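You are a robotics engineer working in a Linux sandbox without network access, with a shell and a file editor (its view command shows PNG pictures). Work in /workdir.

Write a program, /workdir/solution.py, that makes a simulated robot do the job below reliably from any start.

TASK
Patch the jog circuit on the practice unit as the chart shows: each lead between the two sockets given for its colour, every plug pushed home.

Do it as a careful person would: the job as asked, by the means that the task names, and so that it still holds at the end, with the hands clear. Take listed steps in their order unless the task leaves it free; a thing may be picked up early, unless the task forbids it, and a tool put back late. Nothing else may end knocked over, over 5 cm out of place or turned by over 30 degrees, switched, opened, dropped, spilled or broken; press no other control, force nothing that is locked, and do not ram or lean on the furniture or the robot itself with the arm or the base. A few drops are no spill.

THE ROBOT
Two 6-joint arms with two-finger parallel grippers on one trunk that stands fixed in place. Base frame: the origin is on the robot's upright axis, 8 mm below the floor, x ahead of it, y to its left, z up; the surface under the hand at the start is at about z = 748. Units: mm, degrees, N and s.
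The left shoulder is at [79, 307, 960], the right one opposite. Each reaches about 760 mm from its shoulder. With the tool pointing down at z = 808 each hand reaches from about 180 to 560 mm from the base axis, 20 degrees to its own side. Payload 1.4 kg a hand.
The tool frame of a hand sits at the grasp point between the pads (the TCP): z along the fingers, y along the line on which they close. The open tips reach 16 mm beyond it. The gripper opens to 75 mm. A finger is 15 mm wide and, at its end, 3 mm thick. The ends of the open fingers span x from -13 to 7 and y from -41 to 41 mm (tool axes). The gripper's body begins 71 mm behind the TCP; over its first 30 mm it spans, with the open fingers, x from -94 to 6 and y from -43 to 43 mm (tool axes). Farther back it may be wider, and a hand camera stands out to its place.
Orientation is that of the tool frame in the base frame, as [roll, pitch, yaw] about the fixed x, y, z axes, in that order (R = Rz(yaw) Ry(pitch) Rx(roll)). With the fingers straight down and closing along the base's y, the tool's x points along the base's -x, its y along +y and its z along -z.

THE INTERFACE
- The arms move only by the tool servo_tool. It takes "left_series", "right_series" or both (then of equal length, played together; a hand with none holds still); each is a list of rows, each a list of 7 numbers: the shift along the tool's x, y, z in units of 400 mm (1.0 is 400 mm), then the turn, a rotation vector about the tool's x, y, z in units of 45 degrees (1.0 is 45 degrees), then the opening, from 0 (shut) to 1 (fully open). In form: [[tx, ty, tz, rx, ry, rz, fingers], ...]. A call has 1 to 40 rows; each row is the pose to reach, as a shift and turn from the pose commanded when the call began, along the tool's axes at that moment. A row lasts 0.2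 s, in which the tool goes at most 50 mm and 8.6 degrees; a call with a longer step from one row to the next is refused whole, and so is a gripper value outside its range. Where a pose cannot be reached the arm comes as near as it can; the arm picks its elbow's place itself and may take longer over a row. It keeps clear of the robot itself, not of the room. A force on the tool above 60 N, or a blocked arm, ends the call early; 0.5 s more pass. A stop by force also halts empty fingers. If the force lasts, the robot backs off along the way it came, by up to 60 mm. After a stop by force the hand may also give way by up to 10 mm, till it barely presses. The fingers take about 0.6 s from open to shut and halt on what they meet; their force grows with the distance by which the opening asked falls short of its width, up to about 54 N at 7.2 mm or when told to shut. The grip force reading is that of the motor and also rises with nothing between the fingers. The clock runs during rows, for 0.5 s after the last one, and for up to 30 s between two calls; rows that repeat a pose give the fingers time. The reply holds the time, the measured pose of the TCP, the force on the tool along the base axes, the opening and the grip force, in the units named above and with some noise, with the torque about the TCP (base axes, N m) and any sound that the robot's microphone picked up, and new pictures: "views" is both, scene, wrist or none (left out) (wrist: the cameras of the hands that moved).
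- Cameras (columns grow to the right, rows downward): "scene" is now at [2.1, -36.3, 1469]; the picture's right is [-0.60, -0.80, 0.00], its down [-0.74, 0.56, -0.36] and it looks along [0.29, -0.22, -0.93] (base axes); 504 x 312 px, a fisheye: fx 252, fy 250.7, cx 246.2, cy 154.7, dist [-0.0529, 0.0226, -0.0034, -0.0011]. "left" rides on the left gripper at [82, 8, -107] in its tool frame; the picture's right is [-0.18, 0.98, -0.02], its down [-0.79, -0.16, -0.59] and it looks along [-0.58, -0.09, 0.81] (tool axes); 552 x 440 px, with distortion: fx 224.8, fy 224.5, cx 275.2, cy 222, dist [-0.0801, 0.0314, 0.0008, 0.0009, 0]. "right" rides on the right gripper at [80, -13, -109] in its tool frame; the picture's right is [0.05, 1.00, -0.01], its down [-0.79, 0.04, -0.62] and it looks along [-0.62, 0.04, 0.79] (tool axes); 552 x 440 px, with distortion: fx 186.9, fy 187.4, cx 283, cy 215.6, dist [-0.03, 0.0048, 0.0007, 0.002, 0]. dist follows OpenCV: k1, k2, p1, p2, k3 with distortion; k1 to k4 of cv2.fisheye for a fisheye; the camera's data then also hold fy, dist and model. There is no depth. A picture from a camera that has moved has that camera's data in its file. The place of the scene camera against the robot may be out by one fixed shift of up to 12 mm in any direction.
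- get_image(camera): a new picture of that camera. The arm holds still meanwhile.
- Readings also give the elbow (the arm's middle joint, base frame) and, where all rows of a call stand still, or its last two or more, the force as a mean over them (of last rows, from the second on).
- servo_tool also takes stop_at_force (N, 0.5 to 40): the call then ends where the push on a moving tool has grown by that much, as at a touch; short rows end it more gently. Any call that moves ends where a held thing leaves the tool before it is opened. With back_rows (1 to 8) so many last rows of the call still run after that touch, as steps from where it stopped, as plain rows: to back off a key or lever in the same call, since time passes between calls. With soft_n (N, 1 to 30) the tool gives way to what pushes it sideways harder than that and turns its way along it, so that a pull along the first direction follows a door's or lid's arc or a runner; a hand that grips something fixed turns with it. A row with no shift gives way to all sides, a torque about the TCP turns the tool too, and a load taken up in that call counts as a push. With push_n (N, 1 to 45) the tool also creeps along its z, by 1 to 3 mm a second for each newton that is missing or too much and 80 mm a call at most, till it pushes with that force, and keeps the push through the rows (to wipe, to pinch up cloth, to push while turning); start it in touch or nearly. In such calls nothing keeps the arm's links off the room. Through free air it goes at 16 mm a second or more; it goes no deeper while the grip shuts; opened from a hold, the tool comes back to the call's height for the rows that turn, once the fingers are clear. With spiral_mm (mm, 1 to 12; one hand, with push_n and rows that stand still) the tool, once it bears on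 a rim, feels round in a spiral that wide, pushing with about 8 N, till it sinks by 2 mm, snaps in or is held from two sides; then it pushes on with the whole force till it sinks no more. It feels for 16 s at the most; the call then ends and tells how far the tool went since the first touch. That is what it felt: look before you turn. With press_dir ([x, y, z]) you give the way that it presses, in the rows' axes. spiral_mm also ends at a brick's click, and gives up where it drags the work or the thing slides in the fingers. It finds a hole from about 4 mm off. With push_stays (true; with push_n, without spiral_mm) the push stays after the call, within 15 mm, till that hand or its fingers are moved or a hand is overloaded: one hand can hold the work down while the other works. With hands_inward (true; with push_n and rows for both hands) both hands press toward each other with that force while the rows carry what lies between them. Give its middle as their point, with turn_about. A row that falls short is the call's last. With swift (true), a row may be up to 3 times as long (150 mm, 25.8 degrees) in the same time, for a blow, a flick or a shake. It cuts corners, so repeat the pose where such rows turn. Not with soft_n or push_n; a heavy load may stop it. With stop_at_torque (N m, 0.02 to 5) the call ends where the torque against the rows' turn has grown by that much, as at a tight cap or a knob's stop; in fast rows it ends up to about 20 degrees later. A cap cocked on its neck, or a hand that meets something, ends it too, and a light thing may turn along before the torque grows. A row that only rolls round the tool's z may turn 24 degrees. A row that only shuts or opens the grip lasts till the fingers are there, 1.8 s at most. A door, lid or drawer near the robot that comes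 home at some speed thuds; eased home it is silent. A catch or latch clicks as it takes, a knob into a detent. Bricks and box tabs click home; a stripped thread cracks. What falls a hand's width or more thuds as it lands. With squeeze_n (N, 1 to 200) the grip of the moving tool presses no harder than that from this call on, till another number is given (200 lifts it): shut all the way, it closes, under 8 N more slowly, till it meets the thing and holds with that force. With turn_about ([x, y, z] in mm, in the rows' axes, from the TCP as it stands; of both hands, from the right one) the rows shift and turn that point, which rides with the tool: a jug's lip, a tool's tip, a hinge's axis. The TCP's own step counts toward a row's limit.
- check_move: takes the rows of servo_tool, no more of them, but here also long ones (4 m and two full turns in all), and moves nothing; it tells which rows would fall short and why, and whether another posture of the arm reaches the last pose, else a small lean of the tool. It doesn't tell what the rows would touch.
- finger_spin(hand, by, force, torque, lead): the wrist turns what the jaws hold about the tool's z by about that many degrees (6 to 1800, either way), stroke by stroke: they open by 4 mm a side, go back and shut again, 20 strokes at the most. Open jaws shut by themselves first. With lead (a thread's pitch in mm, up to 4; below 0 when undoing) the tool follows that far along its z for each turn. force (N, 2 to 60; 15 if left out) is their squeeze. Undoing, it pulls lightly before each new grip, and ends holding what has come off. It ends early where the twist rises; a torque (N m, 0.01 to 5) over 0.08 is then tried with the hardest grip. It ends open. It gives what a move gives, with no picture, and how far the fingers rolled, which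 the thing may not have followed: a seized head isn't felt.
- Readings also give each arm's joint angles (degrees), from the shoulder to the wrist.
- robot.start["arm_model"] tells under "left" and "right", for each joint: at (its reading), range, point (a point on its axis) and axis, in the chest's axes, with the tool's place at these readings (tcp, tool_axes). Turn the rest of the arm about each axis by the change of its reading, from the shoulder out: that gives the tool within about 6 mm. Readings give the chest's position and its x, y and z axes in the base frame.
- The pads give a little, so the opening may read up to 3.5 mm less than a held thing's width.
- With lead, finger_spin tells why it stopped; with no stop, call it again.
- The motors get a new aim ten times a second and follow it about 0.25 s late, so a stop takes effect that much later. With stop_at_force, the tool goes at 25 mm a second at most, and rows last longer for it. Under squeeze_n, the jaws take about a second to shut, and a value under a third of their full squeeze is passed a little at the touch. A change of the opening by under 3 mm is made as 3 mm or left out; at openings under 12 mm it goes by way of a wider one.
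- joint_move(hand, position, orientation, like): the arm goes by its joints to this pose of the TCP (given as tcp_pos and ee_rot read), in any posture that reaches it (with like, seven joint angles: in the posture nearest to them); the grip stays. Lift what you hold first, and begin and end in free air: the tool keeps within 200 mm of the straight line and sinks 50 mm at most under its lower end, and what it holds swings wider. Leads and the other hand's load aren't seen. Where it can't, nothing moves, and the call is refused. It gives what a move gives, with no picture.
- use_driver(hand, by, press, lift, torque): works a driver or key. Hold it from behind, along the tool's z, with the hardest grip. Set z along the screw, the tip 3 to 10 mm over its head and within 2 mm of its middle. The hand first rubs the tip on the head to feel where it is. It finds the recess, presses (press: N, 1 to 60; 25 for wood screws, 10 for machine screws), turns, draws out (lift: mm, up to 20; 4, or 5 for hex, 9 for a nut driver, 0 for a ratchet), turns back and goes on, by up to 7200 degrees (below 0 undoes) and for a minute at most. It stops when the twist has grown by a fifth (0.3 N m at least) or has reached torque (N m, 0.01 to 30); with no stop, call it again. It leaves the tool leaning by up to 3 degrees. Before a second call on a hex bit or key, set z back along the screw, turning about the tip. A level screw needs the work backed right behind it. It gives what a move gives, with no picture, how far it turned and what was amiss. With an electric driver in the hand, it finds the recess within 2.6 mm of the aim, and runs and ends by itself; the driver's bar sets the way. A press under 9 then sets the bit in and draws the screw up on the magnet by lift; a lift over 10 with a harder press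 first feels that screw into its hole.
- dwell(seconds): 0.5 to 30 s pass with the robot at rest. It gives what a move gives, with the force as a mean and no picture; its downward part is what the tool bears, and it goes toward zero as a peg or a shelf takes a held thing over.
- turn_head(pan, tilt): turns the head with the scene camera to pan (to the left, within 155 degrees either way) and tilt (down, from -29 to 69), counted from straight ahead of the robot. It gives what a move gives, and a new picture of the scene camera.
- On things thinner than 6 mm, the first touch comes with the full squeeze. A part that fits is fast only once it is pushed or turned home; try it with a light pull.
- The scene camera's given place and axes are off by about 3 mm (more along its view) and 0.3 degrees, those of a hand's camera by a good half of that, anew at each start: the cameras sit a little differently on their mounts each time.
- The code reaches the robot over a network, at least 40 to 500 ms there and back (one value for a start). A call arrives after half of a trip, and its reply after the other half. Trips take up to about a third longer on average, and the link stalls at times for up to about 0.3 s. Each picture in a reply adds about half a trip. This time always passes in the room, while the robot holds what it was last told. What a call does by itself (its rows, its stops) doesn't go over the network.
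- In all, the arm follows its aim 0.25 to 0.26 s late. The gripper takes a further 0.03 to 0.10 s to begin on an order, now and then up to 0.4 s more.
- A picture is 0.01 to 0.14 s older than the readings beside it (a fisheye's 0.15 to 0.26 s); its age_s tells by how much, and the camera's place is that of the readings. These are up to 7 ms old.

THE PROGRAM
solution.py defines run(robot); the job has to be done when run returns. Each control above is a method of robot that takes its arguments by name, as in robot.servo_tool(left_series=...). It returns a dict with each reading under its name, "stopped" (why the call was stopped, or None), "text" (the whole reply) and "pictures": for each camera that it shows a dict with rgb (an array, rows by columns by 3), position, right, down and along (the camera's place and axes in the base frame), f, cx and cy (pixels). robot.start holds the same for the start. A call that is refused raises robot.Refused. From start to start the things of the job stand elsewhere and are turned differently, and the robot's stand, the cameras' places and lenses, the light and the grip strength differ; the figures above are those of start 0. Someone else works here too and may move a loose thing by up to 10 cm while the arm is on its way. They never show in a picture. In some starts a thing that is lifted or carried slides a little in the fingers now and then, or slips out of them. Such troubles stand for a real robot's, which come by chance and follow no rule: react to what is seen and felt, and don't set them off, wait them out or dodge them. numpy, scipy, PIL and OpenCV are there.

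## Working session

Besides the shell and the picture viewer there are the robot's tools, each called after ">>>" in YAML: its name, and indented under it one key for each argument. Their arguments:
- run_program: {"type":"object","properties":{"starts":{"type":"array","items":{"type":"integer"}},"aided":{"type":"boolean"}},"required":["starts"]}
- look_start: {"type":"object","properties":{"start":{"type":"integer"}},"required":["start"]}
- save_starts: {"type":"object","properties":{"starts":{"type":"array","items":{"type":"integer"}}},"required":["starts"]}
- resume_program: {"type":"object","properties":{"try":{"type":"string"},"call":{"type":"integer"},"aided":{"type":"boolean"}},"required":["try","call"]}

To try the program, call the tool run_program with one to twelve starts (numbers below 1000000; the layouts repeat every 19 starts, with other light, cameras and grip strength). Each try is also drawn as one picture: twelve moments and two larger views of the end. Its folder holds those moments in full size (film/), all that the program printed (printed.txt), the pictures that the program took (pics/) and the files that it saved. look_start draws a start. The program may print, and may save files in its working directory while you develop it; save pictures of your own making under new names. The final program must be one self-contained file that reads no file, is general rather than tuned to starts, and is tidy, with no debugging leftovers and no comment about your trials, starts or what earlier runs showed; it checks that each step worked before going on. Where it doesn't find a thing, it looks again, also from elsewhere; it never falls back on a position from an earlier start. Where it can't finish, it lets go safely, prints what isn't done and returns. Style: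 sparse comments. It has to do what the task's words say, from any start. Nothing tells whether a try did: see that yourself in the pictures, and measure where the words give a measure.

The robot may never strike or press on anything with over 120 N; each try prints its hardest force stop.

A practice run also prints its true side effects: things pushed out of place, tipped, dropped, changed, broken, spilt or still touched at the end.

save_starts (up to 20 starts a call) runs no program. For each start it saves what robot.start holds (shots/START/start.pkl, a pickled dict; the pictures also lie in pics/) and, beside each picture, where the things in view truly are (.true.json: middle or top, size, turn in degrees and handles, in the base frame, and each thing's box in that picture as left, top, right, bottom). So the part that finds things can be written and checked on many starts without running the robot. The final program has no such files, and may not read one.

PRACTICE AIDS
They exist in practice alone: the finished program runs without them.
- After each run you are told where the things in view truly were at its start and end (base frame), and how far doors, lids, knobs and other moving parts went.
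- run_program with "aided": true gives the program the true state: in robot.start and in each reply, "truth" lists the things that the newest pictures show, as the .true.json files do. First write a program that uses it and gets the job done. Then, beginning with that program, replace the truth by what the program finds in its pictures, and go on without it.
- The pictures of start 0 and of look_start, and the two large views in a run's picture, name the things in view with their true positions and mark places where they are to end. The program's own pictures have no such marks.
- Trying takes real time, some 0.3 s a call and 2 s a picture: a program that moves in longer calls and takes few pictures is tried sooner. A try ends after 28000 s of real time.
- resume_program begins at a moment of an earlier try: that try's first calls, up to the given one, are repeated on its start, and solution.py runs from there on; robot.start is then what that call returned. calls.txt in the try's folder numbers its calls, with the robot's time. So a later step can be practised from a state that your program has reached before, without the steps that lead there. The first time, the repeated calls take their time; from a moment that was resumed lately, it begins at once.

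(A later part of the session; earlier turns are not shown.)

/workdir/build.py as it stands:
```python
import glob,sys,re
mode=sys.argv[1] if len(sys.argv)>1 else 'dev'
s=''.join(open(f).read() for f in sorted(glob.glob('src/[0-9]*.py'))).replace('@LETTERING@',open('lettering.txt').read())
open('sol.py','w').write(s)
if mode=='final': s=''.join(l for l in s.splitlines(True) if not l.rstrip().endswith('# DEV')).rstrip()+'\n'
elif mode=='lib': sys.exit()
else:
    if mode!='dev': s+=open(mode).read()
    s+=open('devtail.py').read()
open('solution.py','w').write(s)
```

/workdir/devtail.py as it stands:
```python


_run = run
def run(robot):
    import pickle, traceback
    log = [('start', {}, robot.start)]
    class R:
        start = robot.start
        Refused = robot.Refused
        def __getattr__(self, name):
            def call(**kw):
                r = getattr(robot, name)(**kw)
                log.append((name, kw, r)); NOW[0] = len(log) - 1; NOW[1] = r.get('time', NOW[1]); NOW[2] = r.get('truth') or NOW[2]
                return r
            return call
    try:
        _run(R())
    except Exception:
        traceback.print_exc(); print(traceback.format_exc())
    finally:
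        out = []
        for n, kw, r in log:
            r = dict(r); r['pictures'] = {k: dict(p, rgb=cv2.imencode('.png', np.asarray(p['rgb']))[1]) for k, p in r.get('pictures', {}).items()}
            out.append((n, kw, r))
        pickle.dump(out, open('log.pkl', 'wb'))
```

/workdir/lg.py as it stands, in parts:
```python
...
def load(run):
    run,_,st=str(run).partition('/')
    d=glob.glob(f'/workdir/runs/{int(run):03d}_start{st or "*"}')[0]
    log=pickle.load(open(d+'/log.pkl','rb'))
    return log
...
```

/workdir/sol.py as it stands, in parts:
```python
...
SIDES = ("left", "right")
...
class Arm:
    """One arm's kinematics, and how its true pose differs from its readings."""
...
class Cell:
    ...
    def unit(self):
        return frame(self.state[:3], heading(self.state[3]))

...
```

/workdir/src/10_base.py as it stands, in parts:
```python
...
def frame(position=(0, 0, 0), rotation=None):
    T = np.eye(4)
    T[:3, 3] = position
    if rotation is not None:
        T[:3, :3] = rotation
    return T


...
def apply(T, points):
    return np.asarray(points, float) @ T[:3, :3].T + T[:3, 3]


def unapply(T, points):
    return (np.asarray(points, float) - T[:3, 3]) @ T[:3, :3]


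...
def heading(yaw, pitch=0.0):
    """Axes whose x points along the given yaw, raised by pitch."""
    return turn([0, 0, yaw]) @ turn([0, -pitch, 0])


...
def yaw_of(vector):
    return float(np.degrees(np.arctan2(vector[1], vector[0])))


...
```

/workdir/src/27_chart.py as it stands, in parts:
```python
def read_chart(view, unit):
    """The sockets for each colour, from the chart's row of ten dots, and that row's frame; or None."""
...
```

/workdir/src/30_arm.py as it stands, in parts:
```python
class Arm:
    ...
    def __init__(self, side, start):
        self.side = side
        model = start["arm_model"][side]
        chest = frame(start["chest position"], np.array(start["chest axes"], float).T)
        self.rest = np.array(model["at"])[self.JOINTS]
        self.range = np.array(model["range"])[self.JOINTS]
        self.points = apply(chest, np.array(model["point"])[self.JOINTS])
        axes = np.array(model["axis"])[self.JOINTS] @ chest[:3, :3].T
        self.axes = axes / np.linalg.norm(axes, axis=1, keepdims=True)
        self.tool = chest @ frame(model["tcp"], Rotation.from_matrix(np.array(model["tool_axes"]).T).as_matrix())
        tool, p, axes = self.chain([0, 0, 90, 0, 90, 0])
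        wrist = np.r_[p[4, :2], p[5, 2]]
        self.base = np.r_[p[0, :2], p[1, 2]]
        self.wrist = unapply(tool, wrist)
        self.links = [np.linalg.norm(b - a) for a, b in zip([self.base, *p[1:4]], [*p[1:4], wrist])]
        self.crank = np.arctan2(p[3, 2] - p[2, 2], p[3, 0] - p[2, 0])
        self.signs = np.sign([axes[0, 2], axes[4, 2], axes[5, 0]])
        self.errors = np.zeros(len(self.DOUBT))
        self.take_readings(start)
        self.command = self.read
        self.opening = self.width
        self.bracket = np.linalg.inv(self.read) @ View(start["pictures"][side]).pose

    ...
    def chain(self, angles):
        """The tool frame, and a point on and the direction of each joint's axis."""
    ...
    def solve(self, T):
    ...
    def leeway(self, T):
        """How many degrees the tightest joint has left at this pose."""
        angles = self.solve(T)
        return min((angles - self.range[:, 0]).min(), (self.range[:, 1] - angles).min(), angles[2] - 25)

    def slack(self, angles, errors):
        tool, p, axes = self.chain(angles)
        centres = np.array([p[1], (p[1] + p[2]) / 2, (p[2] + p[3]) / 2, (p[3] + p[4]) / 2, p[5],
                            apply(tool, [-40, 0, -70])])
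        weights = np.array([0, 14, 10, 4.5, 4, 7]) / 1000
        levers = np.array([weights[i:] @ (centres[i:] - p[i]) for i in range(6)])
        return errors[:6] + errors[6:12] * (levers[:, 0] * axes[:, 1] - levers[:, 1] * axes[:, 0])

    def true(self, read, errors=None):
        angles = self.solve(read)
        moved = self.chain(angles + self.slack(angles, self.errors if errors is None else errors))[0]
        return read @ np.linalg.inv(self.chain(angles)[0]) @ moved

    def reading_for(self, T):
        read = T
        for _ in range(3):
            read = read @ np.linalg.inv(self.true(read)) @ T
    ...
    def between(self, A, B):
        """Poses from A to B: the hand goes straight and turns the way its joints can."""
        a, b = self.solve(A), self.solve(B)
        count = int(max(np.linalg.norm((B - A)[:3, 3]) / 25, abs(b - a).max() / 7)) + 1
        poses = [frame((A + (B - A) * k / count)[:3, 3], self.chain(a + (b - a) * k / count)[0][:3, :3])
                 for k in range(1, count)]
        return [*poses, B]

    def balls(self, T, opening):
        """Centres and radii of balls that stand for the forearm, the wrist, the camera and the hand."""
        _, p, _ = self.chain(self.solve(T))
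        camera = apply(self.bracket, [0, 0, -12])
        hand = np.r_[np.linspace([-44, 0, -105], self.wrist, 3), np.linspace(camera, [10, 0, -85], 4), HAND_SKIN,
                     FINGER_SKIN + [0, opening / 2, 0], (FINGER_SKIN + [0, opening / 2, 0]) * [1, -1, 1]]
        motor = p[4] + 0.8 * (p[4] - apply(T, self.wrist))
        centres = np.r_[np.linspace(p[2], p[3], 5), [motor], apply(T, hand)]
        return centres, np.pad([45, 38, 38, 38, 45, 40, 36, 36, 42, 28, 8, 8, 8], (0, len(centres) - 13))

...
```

```bash
cd /workdir && cat src/27_chart.py; cat e3.py e4.py t9.py; cat t10.py; ls runs runs/008_start0
```

```text
def read_chart(view, unit):
    """The sockets for each colour, from the chart's row of ten dots, and that row's frame; or None."""
    y, z = np.meshgrid(np.arange(400.0, -400, -1.5), np.arange(190.0, -30, -1.5))
    grid = apply(unit, np.stack([240 + 0.6 * z, y, z], -1))
    rgb, clear = view.sample(grid, view.rgb, view.open)
    paper = cv2.blur(cv2.morphologyEx(cv2.blur(rgb, (3, 3)), cv2.MORPH_CLOSE, disc(11)), (5, 5))
    tinted = cv2.GaussianBlur((rgb + 4) / (paper + 4), (0, 0), 1)
    ink = cv2.GaussianBlur(cv2.morphologyEx((1 - tinted.min(-1)) * clear, cv2.MORPH_OPEN, disc(2)), (0, 0), 2.5)
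    spots = np.nonzero((ink == ndimage.maximum_filter(ink, 9)) & (ink > 0.22))
    eye = view.pose[:3, 3]
    rays = grid[spots] - eye
    rays /= np.linalg.norm(rays, axis=1, keepdims=True)
    hue, saturation, _ = cv2.cvtColor(cv2.blur(tinted, (3, 3)), cv2.COLOR_RGB2HSV)[spots].T
    names = [min(HUES, key=lambda name: abs(wrap(h - HUES[name]))) if s > 0.27 else None
             for h, s in zip(hue, saturation)]
    best = (0.008, None)
    for first, last in itertools.permutations(grid[spots] - eye, 2):
        _, across, rise = (first - last) @ unit[:3, :3]
        if not 230 < across < 500 or abs(rise) > 0.25 * across:
            continue
        for skew in np.linspace(-0.12, 0.12, 13):
            row = np.linspace(first * (1 + skew), last * (1 - skew), 10)
            misses = np.linalg.norm(row[:, None] / np.linalg.norm(row, axis=1)[:, None, None] - rays, axis=-1)
            wiring = {name: [k for k, spot in enumerate(misses.argmin(1)) if names[spot] == name] for name in HUES}
            if misses.min(1).max() < best[0] and all(len(pair) == 2 for pair in wiring.values()):
                row *= DOT_ROW / np.linalg.norm(row[0] - row[-1])
                best = (misses.min(1).max(), (wiring, frame(eye + row.mean(0), heading(yaw_of(row[0] - row[-1]) - 90))))
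                view.note = (1000 * best[0], 100 * ink[spots][misses.argmin(1)].min(), 100 * saturation[misses.argmin(1)], len(rays))  # DEV
    return best[1]


def truth(name):
    return [(t['centre'],t['yaw'],t['tilt']) for t in NOW[2] if t['name'].startswith(name)]
K=np.array([200,200,200,15,15,10.])
def loaded(arm,read,point,force):
    q=arm.solve(read); T,p,ax=arm.chain(q)
    tau=np.einsum('ij,ij->i',ax,np.cross((apply(T,point)-p)/1000,force))
    return read@np.linalg.inv(T)@arm.chain(q+np.degrees(tau/K))[0]
def extra(r): return [l for l in r['text'].split('\n') if not l.startswith(('left_', 'right_', 'chest', 'head', 'time')) and 'joints allow' not in l]
def run(robot):
    c=Cell(robot); L=c.arms['left']; R=c.arms['right']
    for a in (L,R): c.park(a)
    c.find_unit()
    def up(x,y,z,yaw,tilt): return c.unit@frame([x,y,z],hand_axes(yaw,tilt))
    for p in [(-110,160,190,-10,25),(-130,120,110,0,5),(-50,-60,120,0,45),(-50,160,120,0,45)]:
        v=c.look(L,c.move(L,up(*p),views='wrist'))
    plug=frame([361,360,c.bench+6.3],heading(95))
    tilt=38
    def grasp(plug,back,lift):
        R_=hand_axes(yaw_of(plug[:3,0]),tilt); tip=apply(plug,[-17-back,0,0]); tip[2]=c.bench+lift
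        return frame(tip-R_@FINGERTIP,R_)
    L.opening=34
    c.move(L,up(-90,220,130,45,30),grasp(plug,0,110))
    for lift in(45,18):
        v=c.look(L,c.move(L,grasp(plug,0,lift),views='wrist'))
        plug,o=fit_plug([v],'yellow',plug,c.scale,[10,10,.3,20,1]); dbg('plug',plug[:3,3],yaw_of(plug[:3,0]),o)
    v=c.look(L,c.move(L,grasp(plug,0,0),speed=25,rest=2,views='wrist'))
    p2,o=fit_plug([v],'yellow',plug,c.scale,[10,10,.3,20,1]); dbg('plug',p2[:3,3],yaw_of(p2[:3,0]),o)
    r=c.grip(L,0,views='wrist'); dbg(L.width,r['left_grip_force'],L.force)
    v=c.look(L,r)
    p2,o=fit_plug([v],'yellow',plug,c.scale,[10,10,.3,20,1]); dbg('plug',p2[:3,3],yaw_of(p2[:3,0]),o)
    held=np.linalg.inv(v.tool)@p2
    c.move(L,grasp(plug,0,110))
    def at(k,d,y=0,z=0): return c.unit@frame(SOCKETS[k]*c.scale-[PIN_END*c.scale+d,-y,-z])@np.linalg.inv(held)
    pin=apply(held,[PIN_END*c.scale,0,0])
    k=3
    c.move(L,up(-90,180,120,45,30),shifted(at(k,40),[0,0,50]))
    v=c.look(L,c.move(L,at(k,15),views='wrist'))
    v=c.look(L,c.move(L,np.linalg.inv(v.drift)@at(k,4),views='wrist',speed=40))
    c.move(R,up(-100,-250,200,40,40),up(-40,-70,130,75,55),views='wrist')
    D=np.linalg.inv(v.drift); drift=v.drift
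    def rep(tag,r):
        w=c.look(L,r)
        dbg(tag,'pin',unapply(c.unit,apply(drift@L.true(L.read),pin))-SOCKETS[k]*c.scale,'seen',unapply(c.unit,apply(w.tool,pin))-SOCKETS[k]*c.scale,'rot',difference(at(k,0),w.tool)[3:],L.force,r['left_ft_torque'],L.width,extra(r),truth('yellow practice plug'),truth('practice unit'))
    c.learn=lambda *a:True
    n=c.unit[:3,0]

    c.move(R,up(-100,-250,200,40,40))
    def push(T,F,tag,speed=60):
        poses=c.rows(L,[loaded(L,L.reading_for(D@T),pin,n*F)],speed)
        r=c.play(L,poses+poses[-1:]*2,views='wrist'); rep(tag,r); return r
    for y,z in ((0,5),(-2,0),(-3,0),(-4,0),(1,0),(2,0),(3,0),(0,1.5),(0,2.5),(0,3.5),(0,-1.5),(0,-2.5),(0,-3.5)):
        rep(('pre',y,z),c.move(L,D@at(k,3,y,z),speed=40,views='wrist'))
        push(at(k,-2,y,z),7,('push',y,z))
        push(at(k,1,y,z),0,('free',y,z))
        c.move(L,D@at(k,12,y,z),speed=40)
    c.move(L,D@at(k,3),speed=40)
    push(at(k,-2),7,7); push(at(k,-7),14,14); push(at(k,-7),0,0)
    c.grip(L,26)
    P=at(k,-7)@held
    G=frame(apply(P,[-14,0,-8]),hand_axes(c.yaw,58))@frame(-FINGERTIP)
    v=c.look(L,c.move(L,D@G,speed=60,views='wrist')); drift=v.drift; D=np.linalg.inv(drift)
    held=np.linalg.inv(G)@P; pin=apply(held,[PIN_END*c.scale,0,0])
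    c.move(L,D@G); rep('regrip',c.grip(L,0,views='wrist')); robot.get_image(camera='right')
    for F in (14,20,25,30,35,40,45,50):
        if push(at(k,-10),F,F)['short']: break
    push(at(k,-12),0,0)
    c.grip(L,26,views='wrist')
    rep('end',c.move(L,shifted(at(k,0),[0,0,40]),views='both')); robot.get_image(camera='right')
def run(robot):
    c=Mover(robot)
    for a in c.arms.values():
        a.opening=34; c.move(a,*a.between(a.read,c.home(a)),speed=240); c.parked.add(a.side)
    c.find_unit()
    for args in (((-70,170,0),310,(5,20,35)),((260,0,100),400,(50,42,58)),((-70,-170,0),310,(5,20,35)),((20,-290,0),290,(5,20,35)),((20,290,0),290,(5,20,35))):
        try:
            a,T=c.vantage(*args); dbg('vantage',args,a.side,unapply(c.unit,T[:3,3]))
            c.travel(a,T)
        except Trouble as e: dbg('TROUBLE',e)
    for a in c.arms.values(): c.park(a)
    c.head_view(yaw_of(c.state[:3]),55)
from lg import *
import sol,time
from sol import *
sol.dbg=lambda *a:None
class Rob: pass
def cell(st):
    log=load(f'8/{st}'); rob=Rob(); rob.start=reply(log,0); c=Mover(rob)
    s,(unit,scale)=c.face.search(View(pic(log,4)),742); c.state[:5]=[*unit[:3,3],yaw_of(unit[:3,0]),scale]
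    views={}
    for i in range(5,len(log)):
        r=reply(log,i)
        for side in SIDES:
            if side in r['pictures']:
                c.arms[side].take_readings(r); c.arms[side].opening=34; views[i]=c.look(c.arms[side],r)
    return log,c,views
if __name__=='__main__':
  for st in (0,1,2,4,5,6,7,8,9,10,16,18):
    log,c,views=cell(st)
    t=time.time(); f=read_chart(views[6],c.unit)
    print(st,f and (list(f[0].values()),unapply(c.unit,f[1])[:2],unapply(c.unit,f[2])[:2],np.round(views[6].note[0]),np.round(views[6].note[1]),views[6].note[2].round(),views[6].note[3]),round(time.time()-t,1))
    for t in things(log,'wiring chart'): print('   chart',unapply(c.unit,t['centre']),t['size'],round(t['yaw']+90-c.yaw), f and np.round([yaw_of(f[1]-f[2])-90-c.yaw,np.linalg.norm(f[1]-f[2])]), f and unapply(frame((f[1]+f[2])/2,heading(yaw_of(f[1]-f[2])-90)),t['centre']))
from t9 import *
for st in (0,1,2,4,5,6,7,8,9,10,16,18):
    log,c,views=cell(st)
    t=time.time(); f=read_chart(views[6],c.unit)
    print(st,f and (list(f[0].values()),round(views[6].note[0]),round(views[6].note[1]),views[6].note[2].round().astype(int).tolist(),views[6].note[3]),round(time.time()-t,1),end=' ')
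    for t in things(log,'wiring chart'): print('chart',t['size'][0],round(t['yaw']+90-yaw_of(f[1][:3,0])),unapply(f[1],t['centre']),end='')
    print()
    good=[];bad=[]; t0=time.time(); seen={}
    for i,v in views.items():
        if i==6: continue
        v.open=v.open*~v.cover([apply(c.unit,corners([0,-UNIT_HALF,0],[UNIT_DEPTH,UNIT_HALF,UNIT_HEIGHT])*c.scale)])
        for col in HUES:
            v.note=[]
            find_plugs(v,col,apply(c.unit,[0,0,6.3]),400,c.scale)
            T=things(log,col+' practice plug'); lead=things(log,col+' practice lead')[0]['centre']
            for p,s,a,b in v.note:
                d=[np.linalg.norm(apply(p,[6.5,0,0])-t['centre']) for t in T]
                if d and min(d)<30: good.append((s,max(a,b),abs(a-b),(p[:3,3]-lead)@p[:3,0]>0)); seen[col,np.argmin(d)]=max(seen.get((col,np.argmin(d)),0),a,b)
                else: bad.append((col[0],i,unapply(c.unit,p[:3,3])[:2].round().tolist(),round(float(s),2),round(max(a,b),2)))
    g=np.array(good); print('   n',len(g),len(seen),'min',(100*g.min(0)).round(),'med',(100*np.median(g,0)).round(),'minbest',round(min(seen.values()),2),'bad',bad,round(time.time()-t0,1))
runs:
002_start3
003_start3
005_start3
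006_start3
007_start3
008_start0
008_start1
008_start10
008_start16
008_start18
008_start2
008_start4
008_start5
008_start6
008_start7
008_start8
008_start9

runs/008_start0:
calls.txt
film
film.png
log.pkl
pics
printed.txt
solution.py
```

View /workdir/start0/pics/000_scene.png

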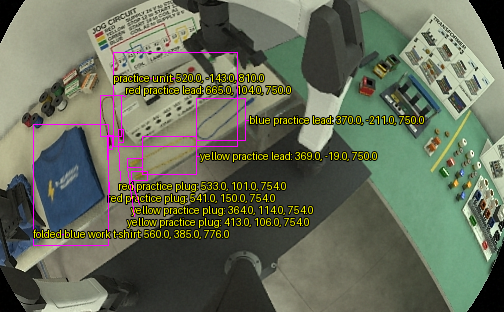

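```bash
cd /workdir && python3 lg.py 8/0 3 4-14 && cp v/m.png v/m0.png && python3 lg.py 8/7 3 4-14 && cat lay.py | head -40
```

```text
from sol import *
import pickle,json,glob
def truths(n):
    d={}
    for f in glob.glob(f'shots/{n}/**/*.true.json',recursive=True):
        j=json.load(open(f)); j=j if isinstance(j,list) else j.get('things',j)
        for t in j: d[(t['name'],tuple(t.get('centre',t.get('top',[]))))]=t
    return list(d.values())
def layout(n):
    T=[t for m in (n,) for t in truths(m)]
    u=[t for t in T if t['name']=='practice unit']
    if not u: return None
    u=u[0]; s=u['size'][0]/416.5
    U=frame([*u['centre'][:2],u['foot_top_z'][0]],heading(u['yaw']+90))@frame([-u['size'][1]/2,0,0])
    P={c:[frame(t['centre'],heading(t['yaw']+90))@frame([-6.5,0,0]) for t in T if t['name']==c+' practice plug'] for c in HUES}
    return U,s,P,T
if __name__=='__main__':
  for n in list(range(20))+[22,35,37,38,41]:
    l=layout(n)
    if not l: print(n,None); continue
    U,s,P,T=l
    print(n,U[:3,3].round(),round(yaw_of(U[:3,0])),round(s,2),' | '.join(c[0]+' '+' '.join('(%d,%d,%d)'%(*unapply(U,p[:3,3])[:2],yaw_of(U[:3,:3].T@p[:3,0])) for p in P[c]) for c in P),{tuple(t['size']) for t in T if 'plug' in t['name']})
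```

View /workdir/v/m0.png

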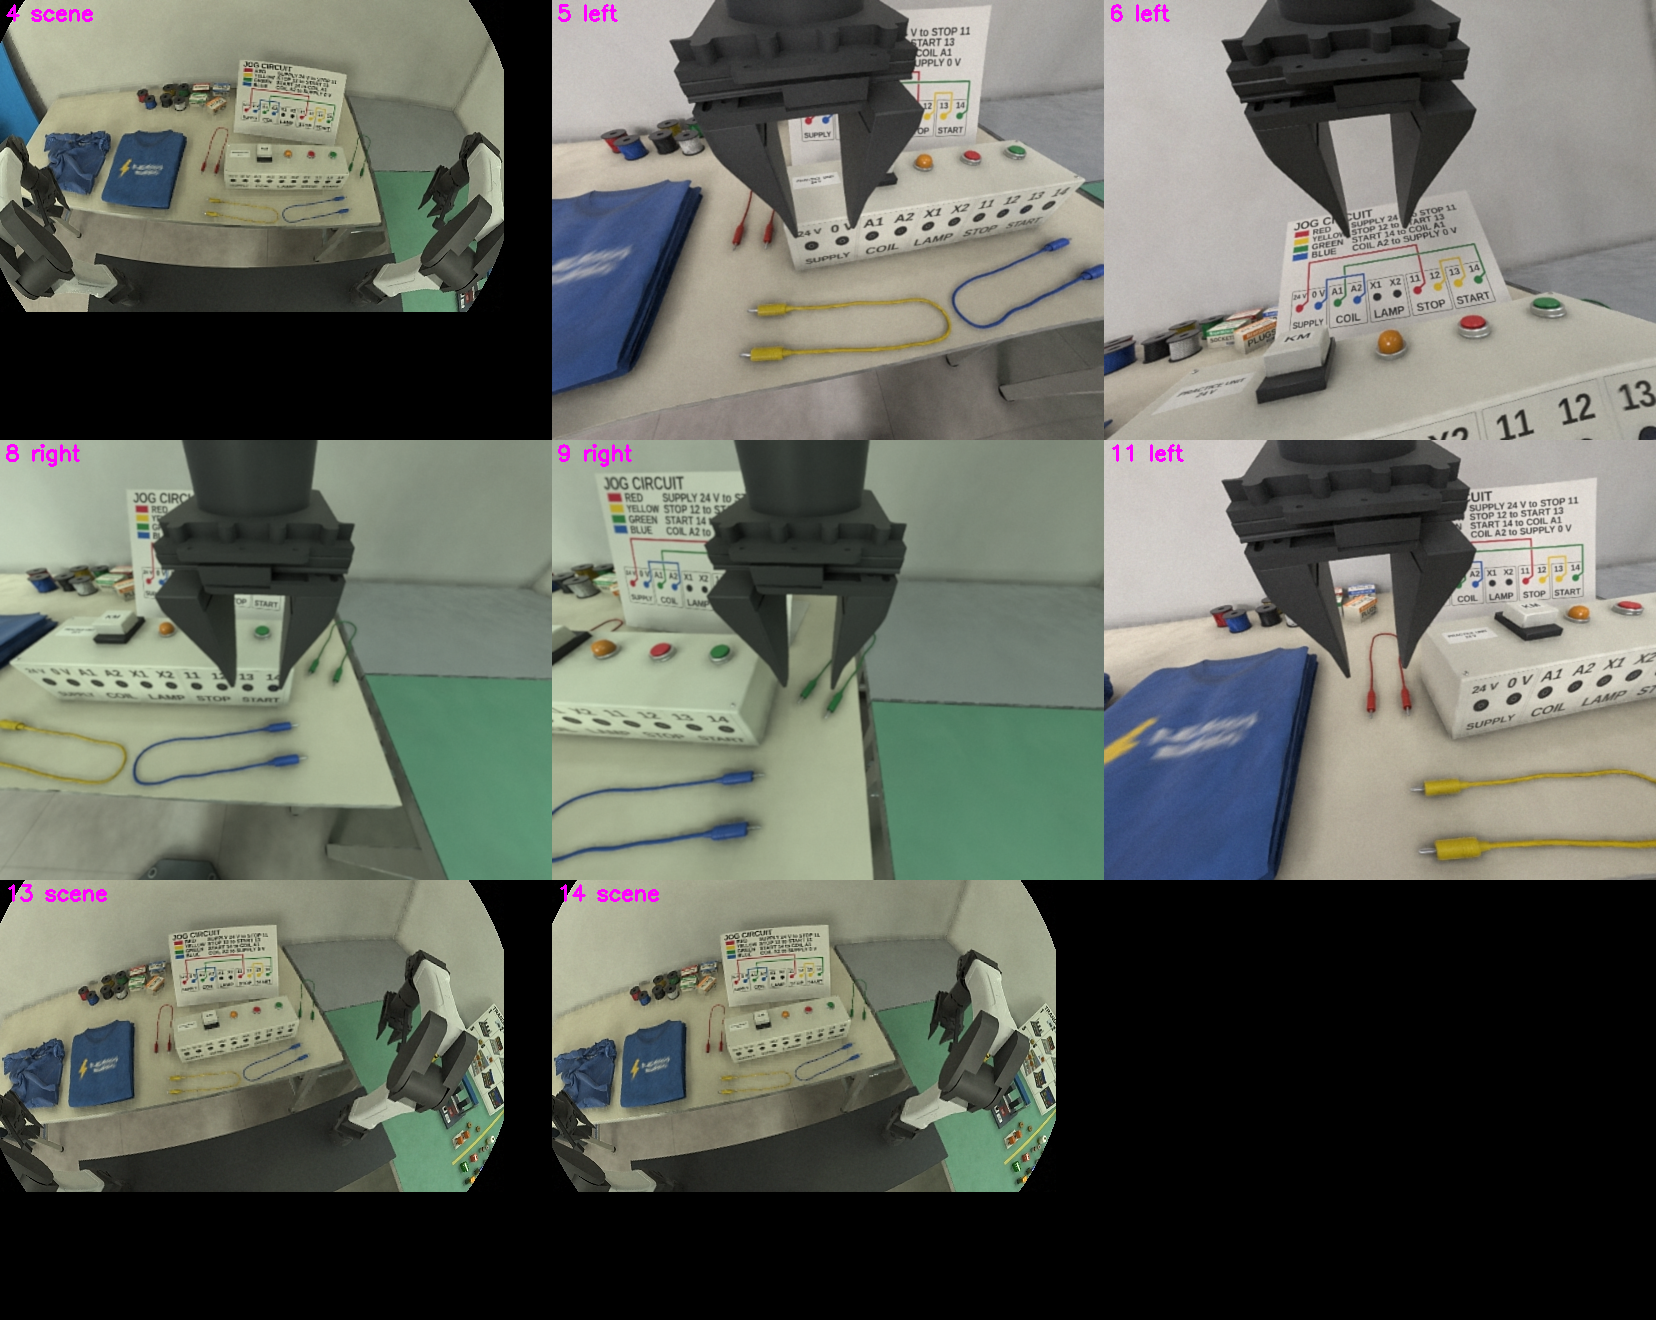

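```bash
cd /workdir && python3 build.py lib && python3 lay.py | cut -c1-230 | sed 's/{.*//' ; python3 -c "
from sol import *
import pickle
s=pickle.load(open('shots/0/start.pkl','rb'))
for side in SIDES:
    a=Arm(side,s); print(a.range.T,a.base,a.links,a.wrist,a.signs)
"; nproc
```

```text
0 [ 458. -141.  748.] -2 0.99 r (73,243,172) (79,292,172) | y (-103,244,83) (-53,238,83) | g (82,-257,-27) (60,-301,-27) | b (-87,-212,100) (-37,-204,100) 
1 None
2 None
3 [453. 123. 732.] 0 0.98 r (23,274,-164) (9,322,-164) | y (-91,230,95) (-41,234,95) | g (70,-263,-14) (57,-312,-14) | b (-108,-215,84) (-58,-220,84) 
4 [515.  24. 741.] -5 0.88 r (102,250,-140) | y (-134,144,96) (-84,149,96) | g (81,-284,-9) | b (-52,-304,91) (-2,-301,91) 
5 None
6 [446. 171. 742.] 3 1.03 r (-65,226,175) (-60,276,175) | y (-83,134,69) (-36,117,69) | g (17,-253,-5) (13,-303,-5) | b (-118,-270,82) (-68,-277,82) 
7 [475.  30. 734.] -8 0.93 r (-11,266,-144) (-40,307,-144) | y (-116,112,104) (-67,124,104) | g (21,-236,40) (53,-273,40) | b (-74,-219,129) (-36,-187,129) 
8 None
9 None
10 None
11 [469.  71. 735.] -6 0.93 r (-13,260,-164) (-26,308,-164) | y (-132,230,96) (-81,234,97) | g (37,-269,-6) (31,-319,-6) | b (-89,-156,101) (-39,-144,97) 
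12 [516. 144. 746.] -6 1.01 r (36,268,-162) (20,314,-162) | y (-121,219,83) (-73,213,83) | g (17,-266,3) (19,-316,3) | b (-85,-164,88) (-35,-166,88) 
13 [470. -28. 743.] 9 1.01 r (-66,269,148) (-40,311,148) | y (-137,195,59) (-94,170,59) | g (-1,-255,-10) (-10,-305,-10) | b (-134,-160,108) (-87,-145,108) 
14 [503. -86. 741.] 5 0.91 r (49,266,162) (64,314,162) | y (-86,263,98) (-36,269,98) | g (-5,-247,-38) (-36,-287,-38) | b (-104,-173,100) (-55,-164,100) 
15 [ 474. -155.  742.] 4 1.02 r (108,269,162) (124,317,162) | y (-73,272,70) (-26,254,70) | g (-102,-240,-7) (-108,-289,-7) | b (-145,-136,79) (-95,-147,79) 
16 [390. 359. 747.] 57 0.91 r (82,226,-157) (63,272,-157) | y (-127,132,82) (-79,121,73) | g (-76,-232,15) (-62,-280,15) | b (-151,-144,62) 
17 [468.  66. 737.] 12 0.91 r (62,275,168) (73,323,168) | y (-73,272,79) (-24,262,79) | g (-65,-233,16) (-51,-281,16) | b (-124,-166,99) (-76,-158,99) 
18 [ 393. -362.  736.] -39 0.95 r (3,287,157) (22,334,157) | y (-129,213,45) (-93,179,45) | g (-56,-223,16) (-42,-271,16) | b (-149,-156,102) (-100,-146,102) 
19 [ 458. -141.  748.] -2 0.99 r (73,243,172) (79,292,172) | y (-103,244,83) (-53,238,83) | g (82,-257,-27) (60,-301,-27) | b (-87,-212,100) (-37,-204,100) 
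22 [453. 123. 732.] 0 0.98 r (23,274,-164) (9,322,-164) | y (-91,230,95) (-41,234,95) | g (70,-263,-14) (57,-311,-14) | b (-108,-215,84) (-58,-220,84) 
35 [390. 359. 747.] 57 0.91 r (82,226,-157) (63,272,-157) | y (-127,132,82) (-79,121,73) | g (-76,-232,15) (-62,-280,15) | b (-151,-144,62) (-111,-168,62) 
37 [ 393. -362.  736.] -39 0.95 r (3,287,157) (22,334,157) | y (-129,213,45) (-93,179,45) | g (-56,-223,16) (-42,-271,16) | b (-149,-156,102) (-100,-146,102) 
38 [ 458. -141.  748.] -2 0.99 r (73,243,172) (79,292,172) | y (-103,244,83) (-53,238,83) | g (60,-301,-27) | b (-87,-212,100) (-37,-204,100) 
41 [453. 123. 732.] 0 0.98 r (23,274,-164) (9,322,-164) | y (-91,230,95) (-41,234,95) | g (70,-263,-14) (57,-311,-14) | b (-108,-215,84) (-58,-220,84) 
[[-148.  -88.    2.  -88.    2. -118.]
 [ 173.  118.  175.   88.  178.  118.]] [ 60.1 299.9 959.9] [np.float64(19.986495440671924), np.float64(263.9745821097177), np.float64(252.31688409616984), np.float64(74.03134803634347)] [ -44.     0.  -166.3] [-1.  1. -1.]
[[-148.  -88.    2.  -88.    2. -118.]
 [ 173.  118.  175.   88.  178.  118.]] [  60.1 -300.1  959.9] [np.float64(20.044949488586884), np.float64(264.0329146148261), np.float64(252.21996352390522), np.float64(73.97934628699396)] [ -44.    -0.  -166.4] [ 1. -1.  1.]
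2
```

```bash
cd /workdir && grep -v "face\|tips" runs/007_start3/printed.txt | cut -c1-175 | awk 'NR<14 || NR>42'; python3 - <<'E'
from lg import *
log=load('7')
print(log[-3][2]['text'][:1500]); print([k for k in log[-3][2]])
E
```

```text
[3 6s] search score 0.94
[3 6s] unit [451.  115.  742.   -0.3] 0.97
[9 22s] plug [357.5 347.1 740.1] 93.98 0.92
[10 23s] plug [357.4 345.9 739.8] 93.26 0.91
[11 26s] plug [357.2 345.5 739.3] 93.09 0.78
[12 27s] 11.8 49.8 [ 0.2 -0.2  1.6]
[12 27s] plug [356.1 345.  739.8] 93.0 0.68
[19 43s] ('pre', 0, 5) pin [-4.  -0.2  4.1] seen [-4.4 -0.2  3.5] rot [-0.1  0.2  0. ] [-0.8 -0.8 -1.5] [-0.05, 0.04, 0.02] 11.8 [] [([428.0, 181.0, 788.0], -90.0, 93), ([390.
[20 45s] ('push', 0, 5) pin [-0.9  0.6  3.1] seen [-3.4  0.3  1. ] rot [0.1 1.6 0.2] [-11.2   2.3  -1.7] [-0.08, 0.14, -0.04] 11.8 [] [([429.0, 181.0, 786.0], -90.0, 92), ([39
[21 47s] ('free', 0, 5) pin [-3.7 -0.3  1.9] seen [-3.9  1.1  1.6] rot [0.  0.9 0. ] [ 2.  -0.7 -0.3] [-0.03, 0.08, -0.01] 11.8 [] [([429.0, 182.0, 787.0], -90.0, 93), ([390.0
[23 50s] ('pre', -2, 0) pin [-4.5 -2.  -0.7] seen [-4.7 -2.  -1. ] rot [-0.1  0.2  0.1] [-2.4  0.8  0.5] [0.01, 0.01, 0.0] 11.8 [] [([428.0, 179.0, 784.0], -90.0, 93), ([390.0
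[24 52s] ('push', -2, 0) pin [2.9 0.5 1.7] seen [ 0.9  0.6 -0.1] rot [-0.6  0.3  0.1] [-10.    3.3   0.2] [-0.04, 0.09, 0.03] 11.8 [] [([434.0, 181.0, 785.0], -89.0, 93), ([39
[25 54s] ('free', -2, 0) pin [ 0.2 -1.7  0.8] seen [0.8 0.6 0.1] rot [-0.5 -0.1 -0.3] [ 5.4  1.  -5.5] [0.0, 0.32, -0.06] 11.8 [] [([434.0, 181.0, 785.0], -89.0, 93), ([390.0,
[65 119s] ('free', 0, -2.5) pin [ 3.3 -0.8  3.1] seen [4.5 0.5 3.5] rot [-0.3 -1.3 -0.2] [-1.2  0.1  5.3] [0.05, -0.19, 0.05] 11.8 [] [([437.0, 181.0, 786.0], -89.0, 90), ([39
[67 122s] ('pre', 0, -3.5) pin [-0.7 -0.1  1.7] seen [-0.1  0.4  2.4] rot [-0.5 -1.2 -0.1] [-8.3  1.8  9. ] [0.0, -0.41, 0.08] 11.8 [] [([432.0, 181.0, 785.0], -89.0, 91), ([3
[68 124s] ('push', 0, -3.5) pin [4.1 0.6 1.4] seen [2.9 0.5 0. ] rot [-0.2 -0.4  0.1] [-14.4   2.9   5.2] [-0.07, -0.16, 0.08] 11.8 [] [([435.0, 181.0, 785.0], -89.0, 94), ([3
[69 126s] ('free', 0, -3.5) pin [ 1.6 -1.9  0.4] seen [2.8 0.5 0. ] rot [-0.1 -0.8 -0.2] [ 5.6 -0.7 -2.7] [0.06, 0.18, -0.04] 11.8 [] [([435.0, 181.0, 784.0], -89.0, 94), ([39
[72 130s] 7 pin [3.4 0.6 3. ] seen [2.1 0.5 1.4] rot [-0.3  0.4  0.1] [-9.1  0.9  0.2] [-0.02, 0.04, 0.01] 11.8 [] [([434.0, 181.0, 785.0], -89.0, 91), ([390.0, 324.0, 739.0],
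[73 132s] 14 pin [8.7 1.3 3.9] seen [5.4 0.5 1.3] rot [-0.3  0.7  0.4] [-21.8   2.    4.3] [0.04, -0.15, 0.08] 11.8 [] [([437.0, 181.0, 786.0], -89.0, 91), ([390.0, 324.0, 739
[74 134s] 0 pin [4.9 0.7 0.8] seen [5.4 0.5 1.3] rot [-0.2  0.3  0.2] [-7.   0.8  9.9] [0.02, -0.32, 0.05] 11.8 [] [([437.0, 181.0, 785.0], -89.0, 92), ([390.0, 324.0, 739.0],
[78 140s] regrip pin [ 6.4 -0.1 -0.4] seen [ 6.1  0.  -0.3] rot [-0.3 -0.1 -0. ] [-0.3  0.5  2.3] [-0.05, -0.06, 0.0] 11.8 [] [([437.0, 181.0, 785.0], -90.0, 92), ([390.0, 324
[80 143s] 14 pin [11.1  2.3  2.1] seen [ 6.8 -0.2 -0.8] rot [-0.6  0.4  0.6] [-21.7   2.6   1.4] [-0.07, -0.11, 0.04] 11.8 [] [([438.0, 181.0, 785.0], -89.0, 92), ([390.0, 324
[81 145s] 20 pin [13.1  2.8  2.9] seen [ 8.1 -0.2 -1. ] rot [-0.5  0.6  0.7] [-30.2   3.3   7.1] [0.06, 0.09, 0.07] 11.8 [] [([439.0, 181.0, 785.0], -90.0, 92), ([390.0, 324.0
[82 146s] 25 pin [15.5  2.   4.3] seen [10.4 -0.1 -0.9] rot [-0.6  0.8  0.5] [-24.1   4.   -3.7] [0.11, 0.47, -0.04] 11.8 ['heard: snap'] [([442.0, 181.0, 785.0], -89.0, 92), 
[83 148s] 30 pin [16.9  2.4  4.8] seen [10.7 -0.1 -0.9] rot [-0.7  0.8  0.6] [-27.5   2.9   2.9] [-0.05, 0.41, -0.02] 11.8 [] [([442.0, 181.0, 785.0], -89.0, 92), ([390.0, 324
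[84 150s] short stopped in row 4 (left hand): the arm was blocked; the commanded pose is now the measured one ['stops so far: 1', 'stopped in row 4 (left hand): the arm was bl
[84 150s] 35 pin [11.9  2.8 -1.3] seen [10.6  0.  -1.2] rot [-0.8  1.4  0.9] [-39.2   4.    2.3] [0.13, 0.06, 0.03] 11.8 ['stops so far: 1', 'stopped in row 4 (left hand): the
[85 152s] 0 pin [11.9  2.2 -0.3] seen [10.6  0.  -0.7] rot [-0.1  0.1  0.3] [-2.3 -1.1  4.4] [0.04, 0.37, 0.0] 11.8 ['stops so far: 1'] [([442.0, 181.0, 785.0], -90.0, 92), ([
[87 154s] end pin [ 6.8  0.8 48.1] seen [ 6.2  0.8 47.7] rot [ 0.1 -2.3 -0.6] [ 1.7 -0.5 -1.7] [-0.03, -0.01, -0.06] 25.9 ['stops so far: 1'] [([442.0, 181.0, 785.0], -90.0, 9
time: 153.1
left_tcp_pos: [408.7, 178.4, 800.1]
left_ee_rot: [-178.5, 60.6, -178.1]
left_contact_force: [-1.6, 0.6, 1.8]
left_mean force: [-1.76, 0.25, 1.75]
left_ft_torque: [0.06, 0.13, 0.01]
left_grip_width: 25.9
left_grip_force: 0.1
left_joint angles: [28.3, 23.3, 0.0, 154.6, -55.3, 114.6, 15.7]
left_elbow: [170.2, 241.0, 1201.9]
right_tcp_pos: [344.9, -129.4, 932.1]
right_ee_rot: [-180.0, 39.9, -140.1]
right_contact_force: [-0.4, -0.1, 0.4]
right_mean force: [0.36, 0.2, 0.25]
right_ft_torque: [0.01, 0.0, 0.01]
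right_grip_width: 74.9
right_grip_force: 0.1
right_joint angles: [28.4, -10.4, 0.0, 131.4, 19.7, 82.7, -8.8]
right_elbow: [35.8, -313.1, 1220.1]
left joints allow a turn about the tool's z of: [140.0, -100.0]
chest position: [-0.1, 0.0, 960.1]
chest axes: [[1.0, 0.0, 0.0], [0.0, 1.0, 0.0], [0.0, 0.0, 1.0]]
head pan, tilt: [-0.1, 51.9]
stops so far: 1
['stopped', 'text', 'time', 'left_tcp_pos', 'left_ee_rot', 'left_contact_force', 'left_mean force', 'left_ft_torque', 'left_grip_width', 'left_grip_force', 'left_joint angles', 'left_elbow', 'right_tcp_pos', 'right_ee_rot', 'right_contact_force', 'right_mean force', 'right_ft_torque', 'right_grip_width', 'right_grip_force', 'right_joint angles', 'right_elbow', "left joints allow a turn about the tool's z of", 'chest position', 'chest axes', 'head pan, tilt', 'stops so far', 'truth', 'pictures', 'short']
```

```bash
cd /workdir && python3 lay.py | sed 's/r (.*{/{/' | head -12
python3 - <<'E'
import re
def sub(f,a,b,n=1):
    s=open(f).read(); assert a in s,(f,a); open(f,'w').write(s.replace(a,b) if n==0 else s.replace(a,b,n))
f='src/30_arm.py'
sub(f,'''        self.errors = np.zeros(len(self.DOUBT))
''','''        self.errors, self.site = np.zeros(len(self.DOUBT)), np.eye(4)
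''')
sub(f,'''        angles = self.solve(T)
        return min(''','''        angles = self.solve(self.site @ T) - self.errors[:6]
        return min(''')
sub(f,'''    def true(self, read, errors=None):
        angles = self.solve(read)
        moved = self.chain(angles + self.slack(angles, self.errors if errors is None else errors))[0]
        return read @ np.linalg.inv(self.chain(angles)[0]) @ moved

    def reading_for(self, T):
        read = T
''','''    def corrected(self, read, errors):
        angles = self.solve(read)
        return read @ np.linalg.inv(self.chain(angles)[0]) @ self.chain(angles + self.slack(angles, errors))[0]

    def true(self, read):
        """Where the hand is, in the unit's frame, at a given reading."""
        return np.linalg.inv(self.site) @ self.corrected(read, self.errors)

    def reading_for(self, T):
        read = self.site @ T
''')
sub(f,'''        a, b = self.solve(A), self.solve(B)
''','''        a, b = self.solve(self.site @ A), self.solve(self.site @ B)
''')
sub(f,'''        poses = [frame((A + (B - A) * k / count)[:3, 3], self.chain(a + (b - a) * k / count)[0][:3, :3])
                 for k in range(1, count)]
''','''        poses = [frame((A + (B - A) * part)[:3, 3], self.site[:3, :3].T @ self.chain(a + (b - a) * part)[0][:3, :3])
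                 for part in np.arange(1, count) / count]
''')
sub(f,'''        _, p, _ = self.chain(self.solve(T))
''','''        p = unapply(self.site, self.chain(self.solve(self.site @ T))[1])
''')
f='src/27_chart.py'
sub(f,'read_chart(view, unit)','read_chart(view)')
sub(f,'apply(unit, np.stack([240 + 0.6 * z, y, z], -1))','np.stack([240 + 0.6 * z, y, z], -1)')
sub(f,'(first - last) @ unit[:3, :3]','first - last')
E
cat > src/15_dev.py <<'E'
NOW = [0, 0, None, None, None]  # DEV
np.set_printoptions(precision=1, suppress=True, linewidth=200)  # DEV
def dbg(*a):  # DEV
    print('[%d %.0fs]' % (NOW[0], NOW[1]), *[round(float(x), 2) if isinstance(x, (float, np.floating)) else x for x in a], file=NOW[3], flush=True)  # DEV
def pp(P):  # DEV
    return np.r_[P[:3, 3], yaw_of(P[:3, 0]), np.degrees(np.arcsin(P[2, 0]))]  # DEV
def err(colour, P):  # DEV
    for t in NOW[2] or []:  # DEV
        if t['name'] == 'practice unit': NOW[4] = frame([*t['centre'][:2], t['foot_top_z'][0]], heading(t['yaw'] + 90)) @ frame([-t['size'][1] / 2, 0, 0])  # DEV
    T = [t for t in NOW[2] or [] if t['name'] == colour + ' practice plug']  # DEV
    if not T or NOW[4] is None: return 'err -'  # DEV
    E = [np.r_[apply(P, [6.3, 0, 0]) - unapply(NOW[4], t['centre']), (yaw_of(P[:3, 0]) - t['yaw'] + yaw_of(NOW[4][:3, 0])) % 180 - 90, 90 - t['tilt']] for t in T]  # DEV
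    return 'err %s' % min(E, key=lambda e: np.linalg.norm(e[:3])).round().astype(int)  # DEV
E
```

```text
0 [ 458. -141.  748.] -2 0.99 {(13.0, 13.0, 49.0)}
1 None
2 None
3 [453. 123. 732.] 0 0.98 {(13.0, 13.0, 49.0)}
4 [515.  24. 741.] -5 0.88 {(11.0, 11.0, 43.0)}
5 None
6 [446. 171. 742.] 3 1.03 {(13.0, 13.0, 51.0)}
7 [475.  30. 734.] -8 0.93 {(12.0, 12.0, 46.0)}
8 None
9 None
10 None
11 [469.  71. 735.] -6 0.93 {(12.0, 12.0, 46.0)}
```

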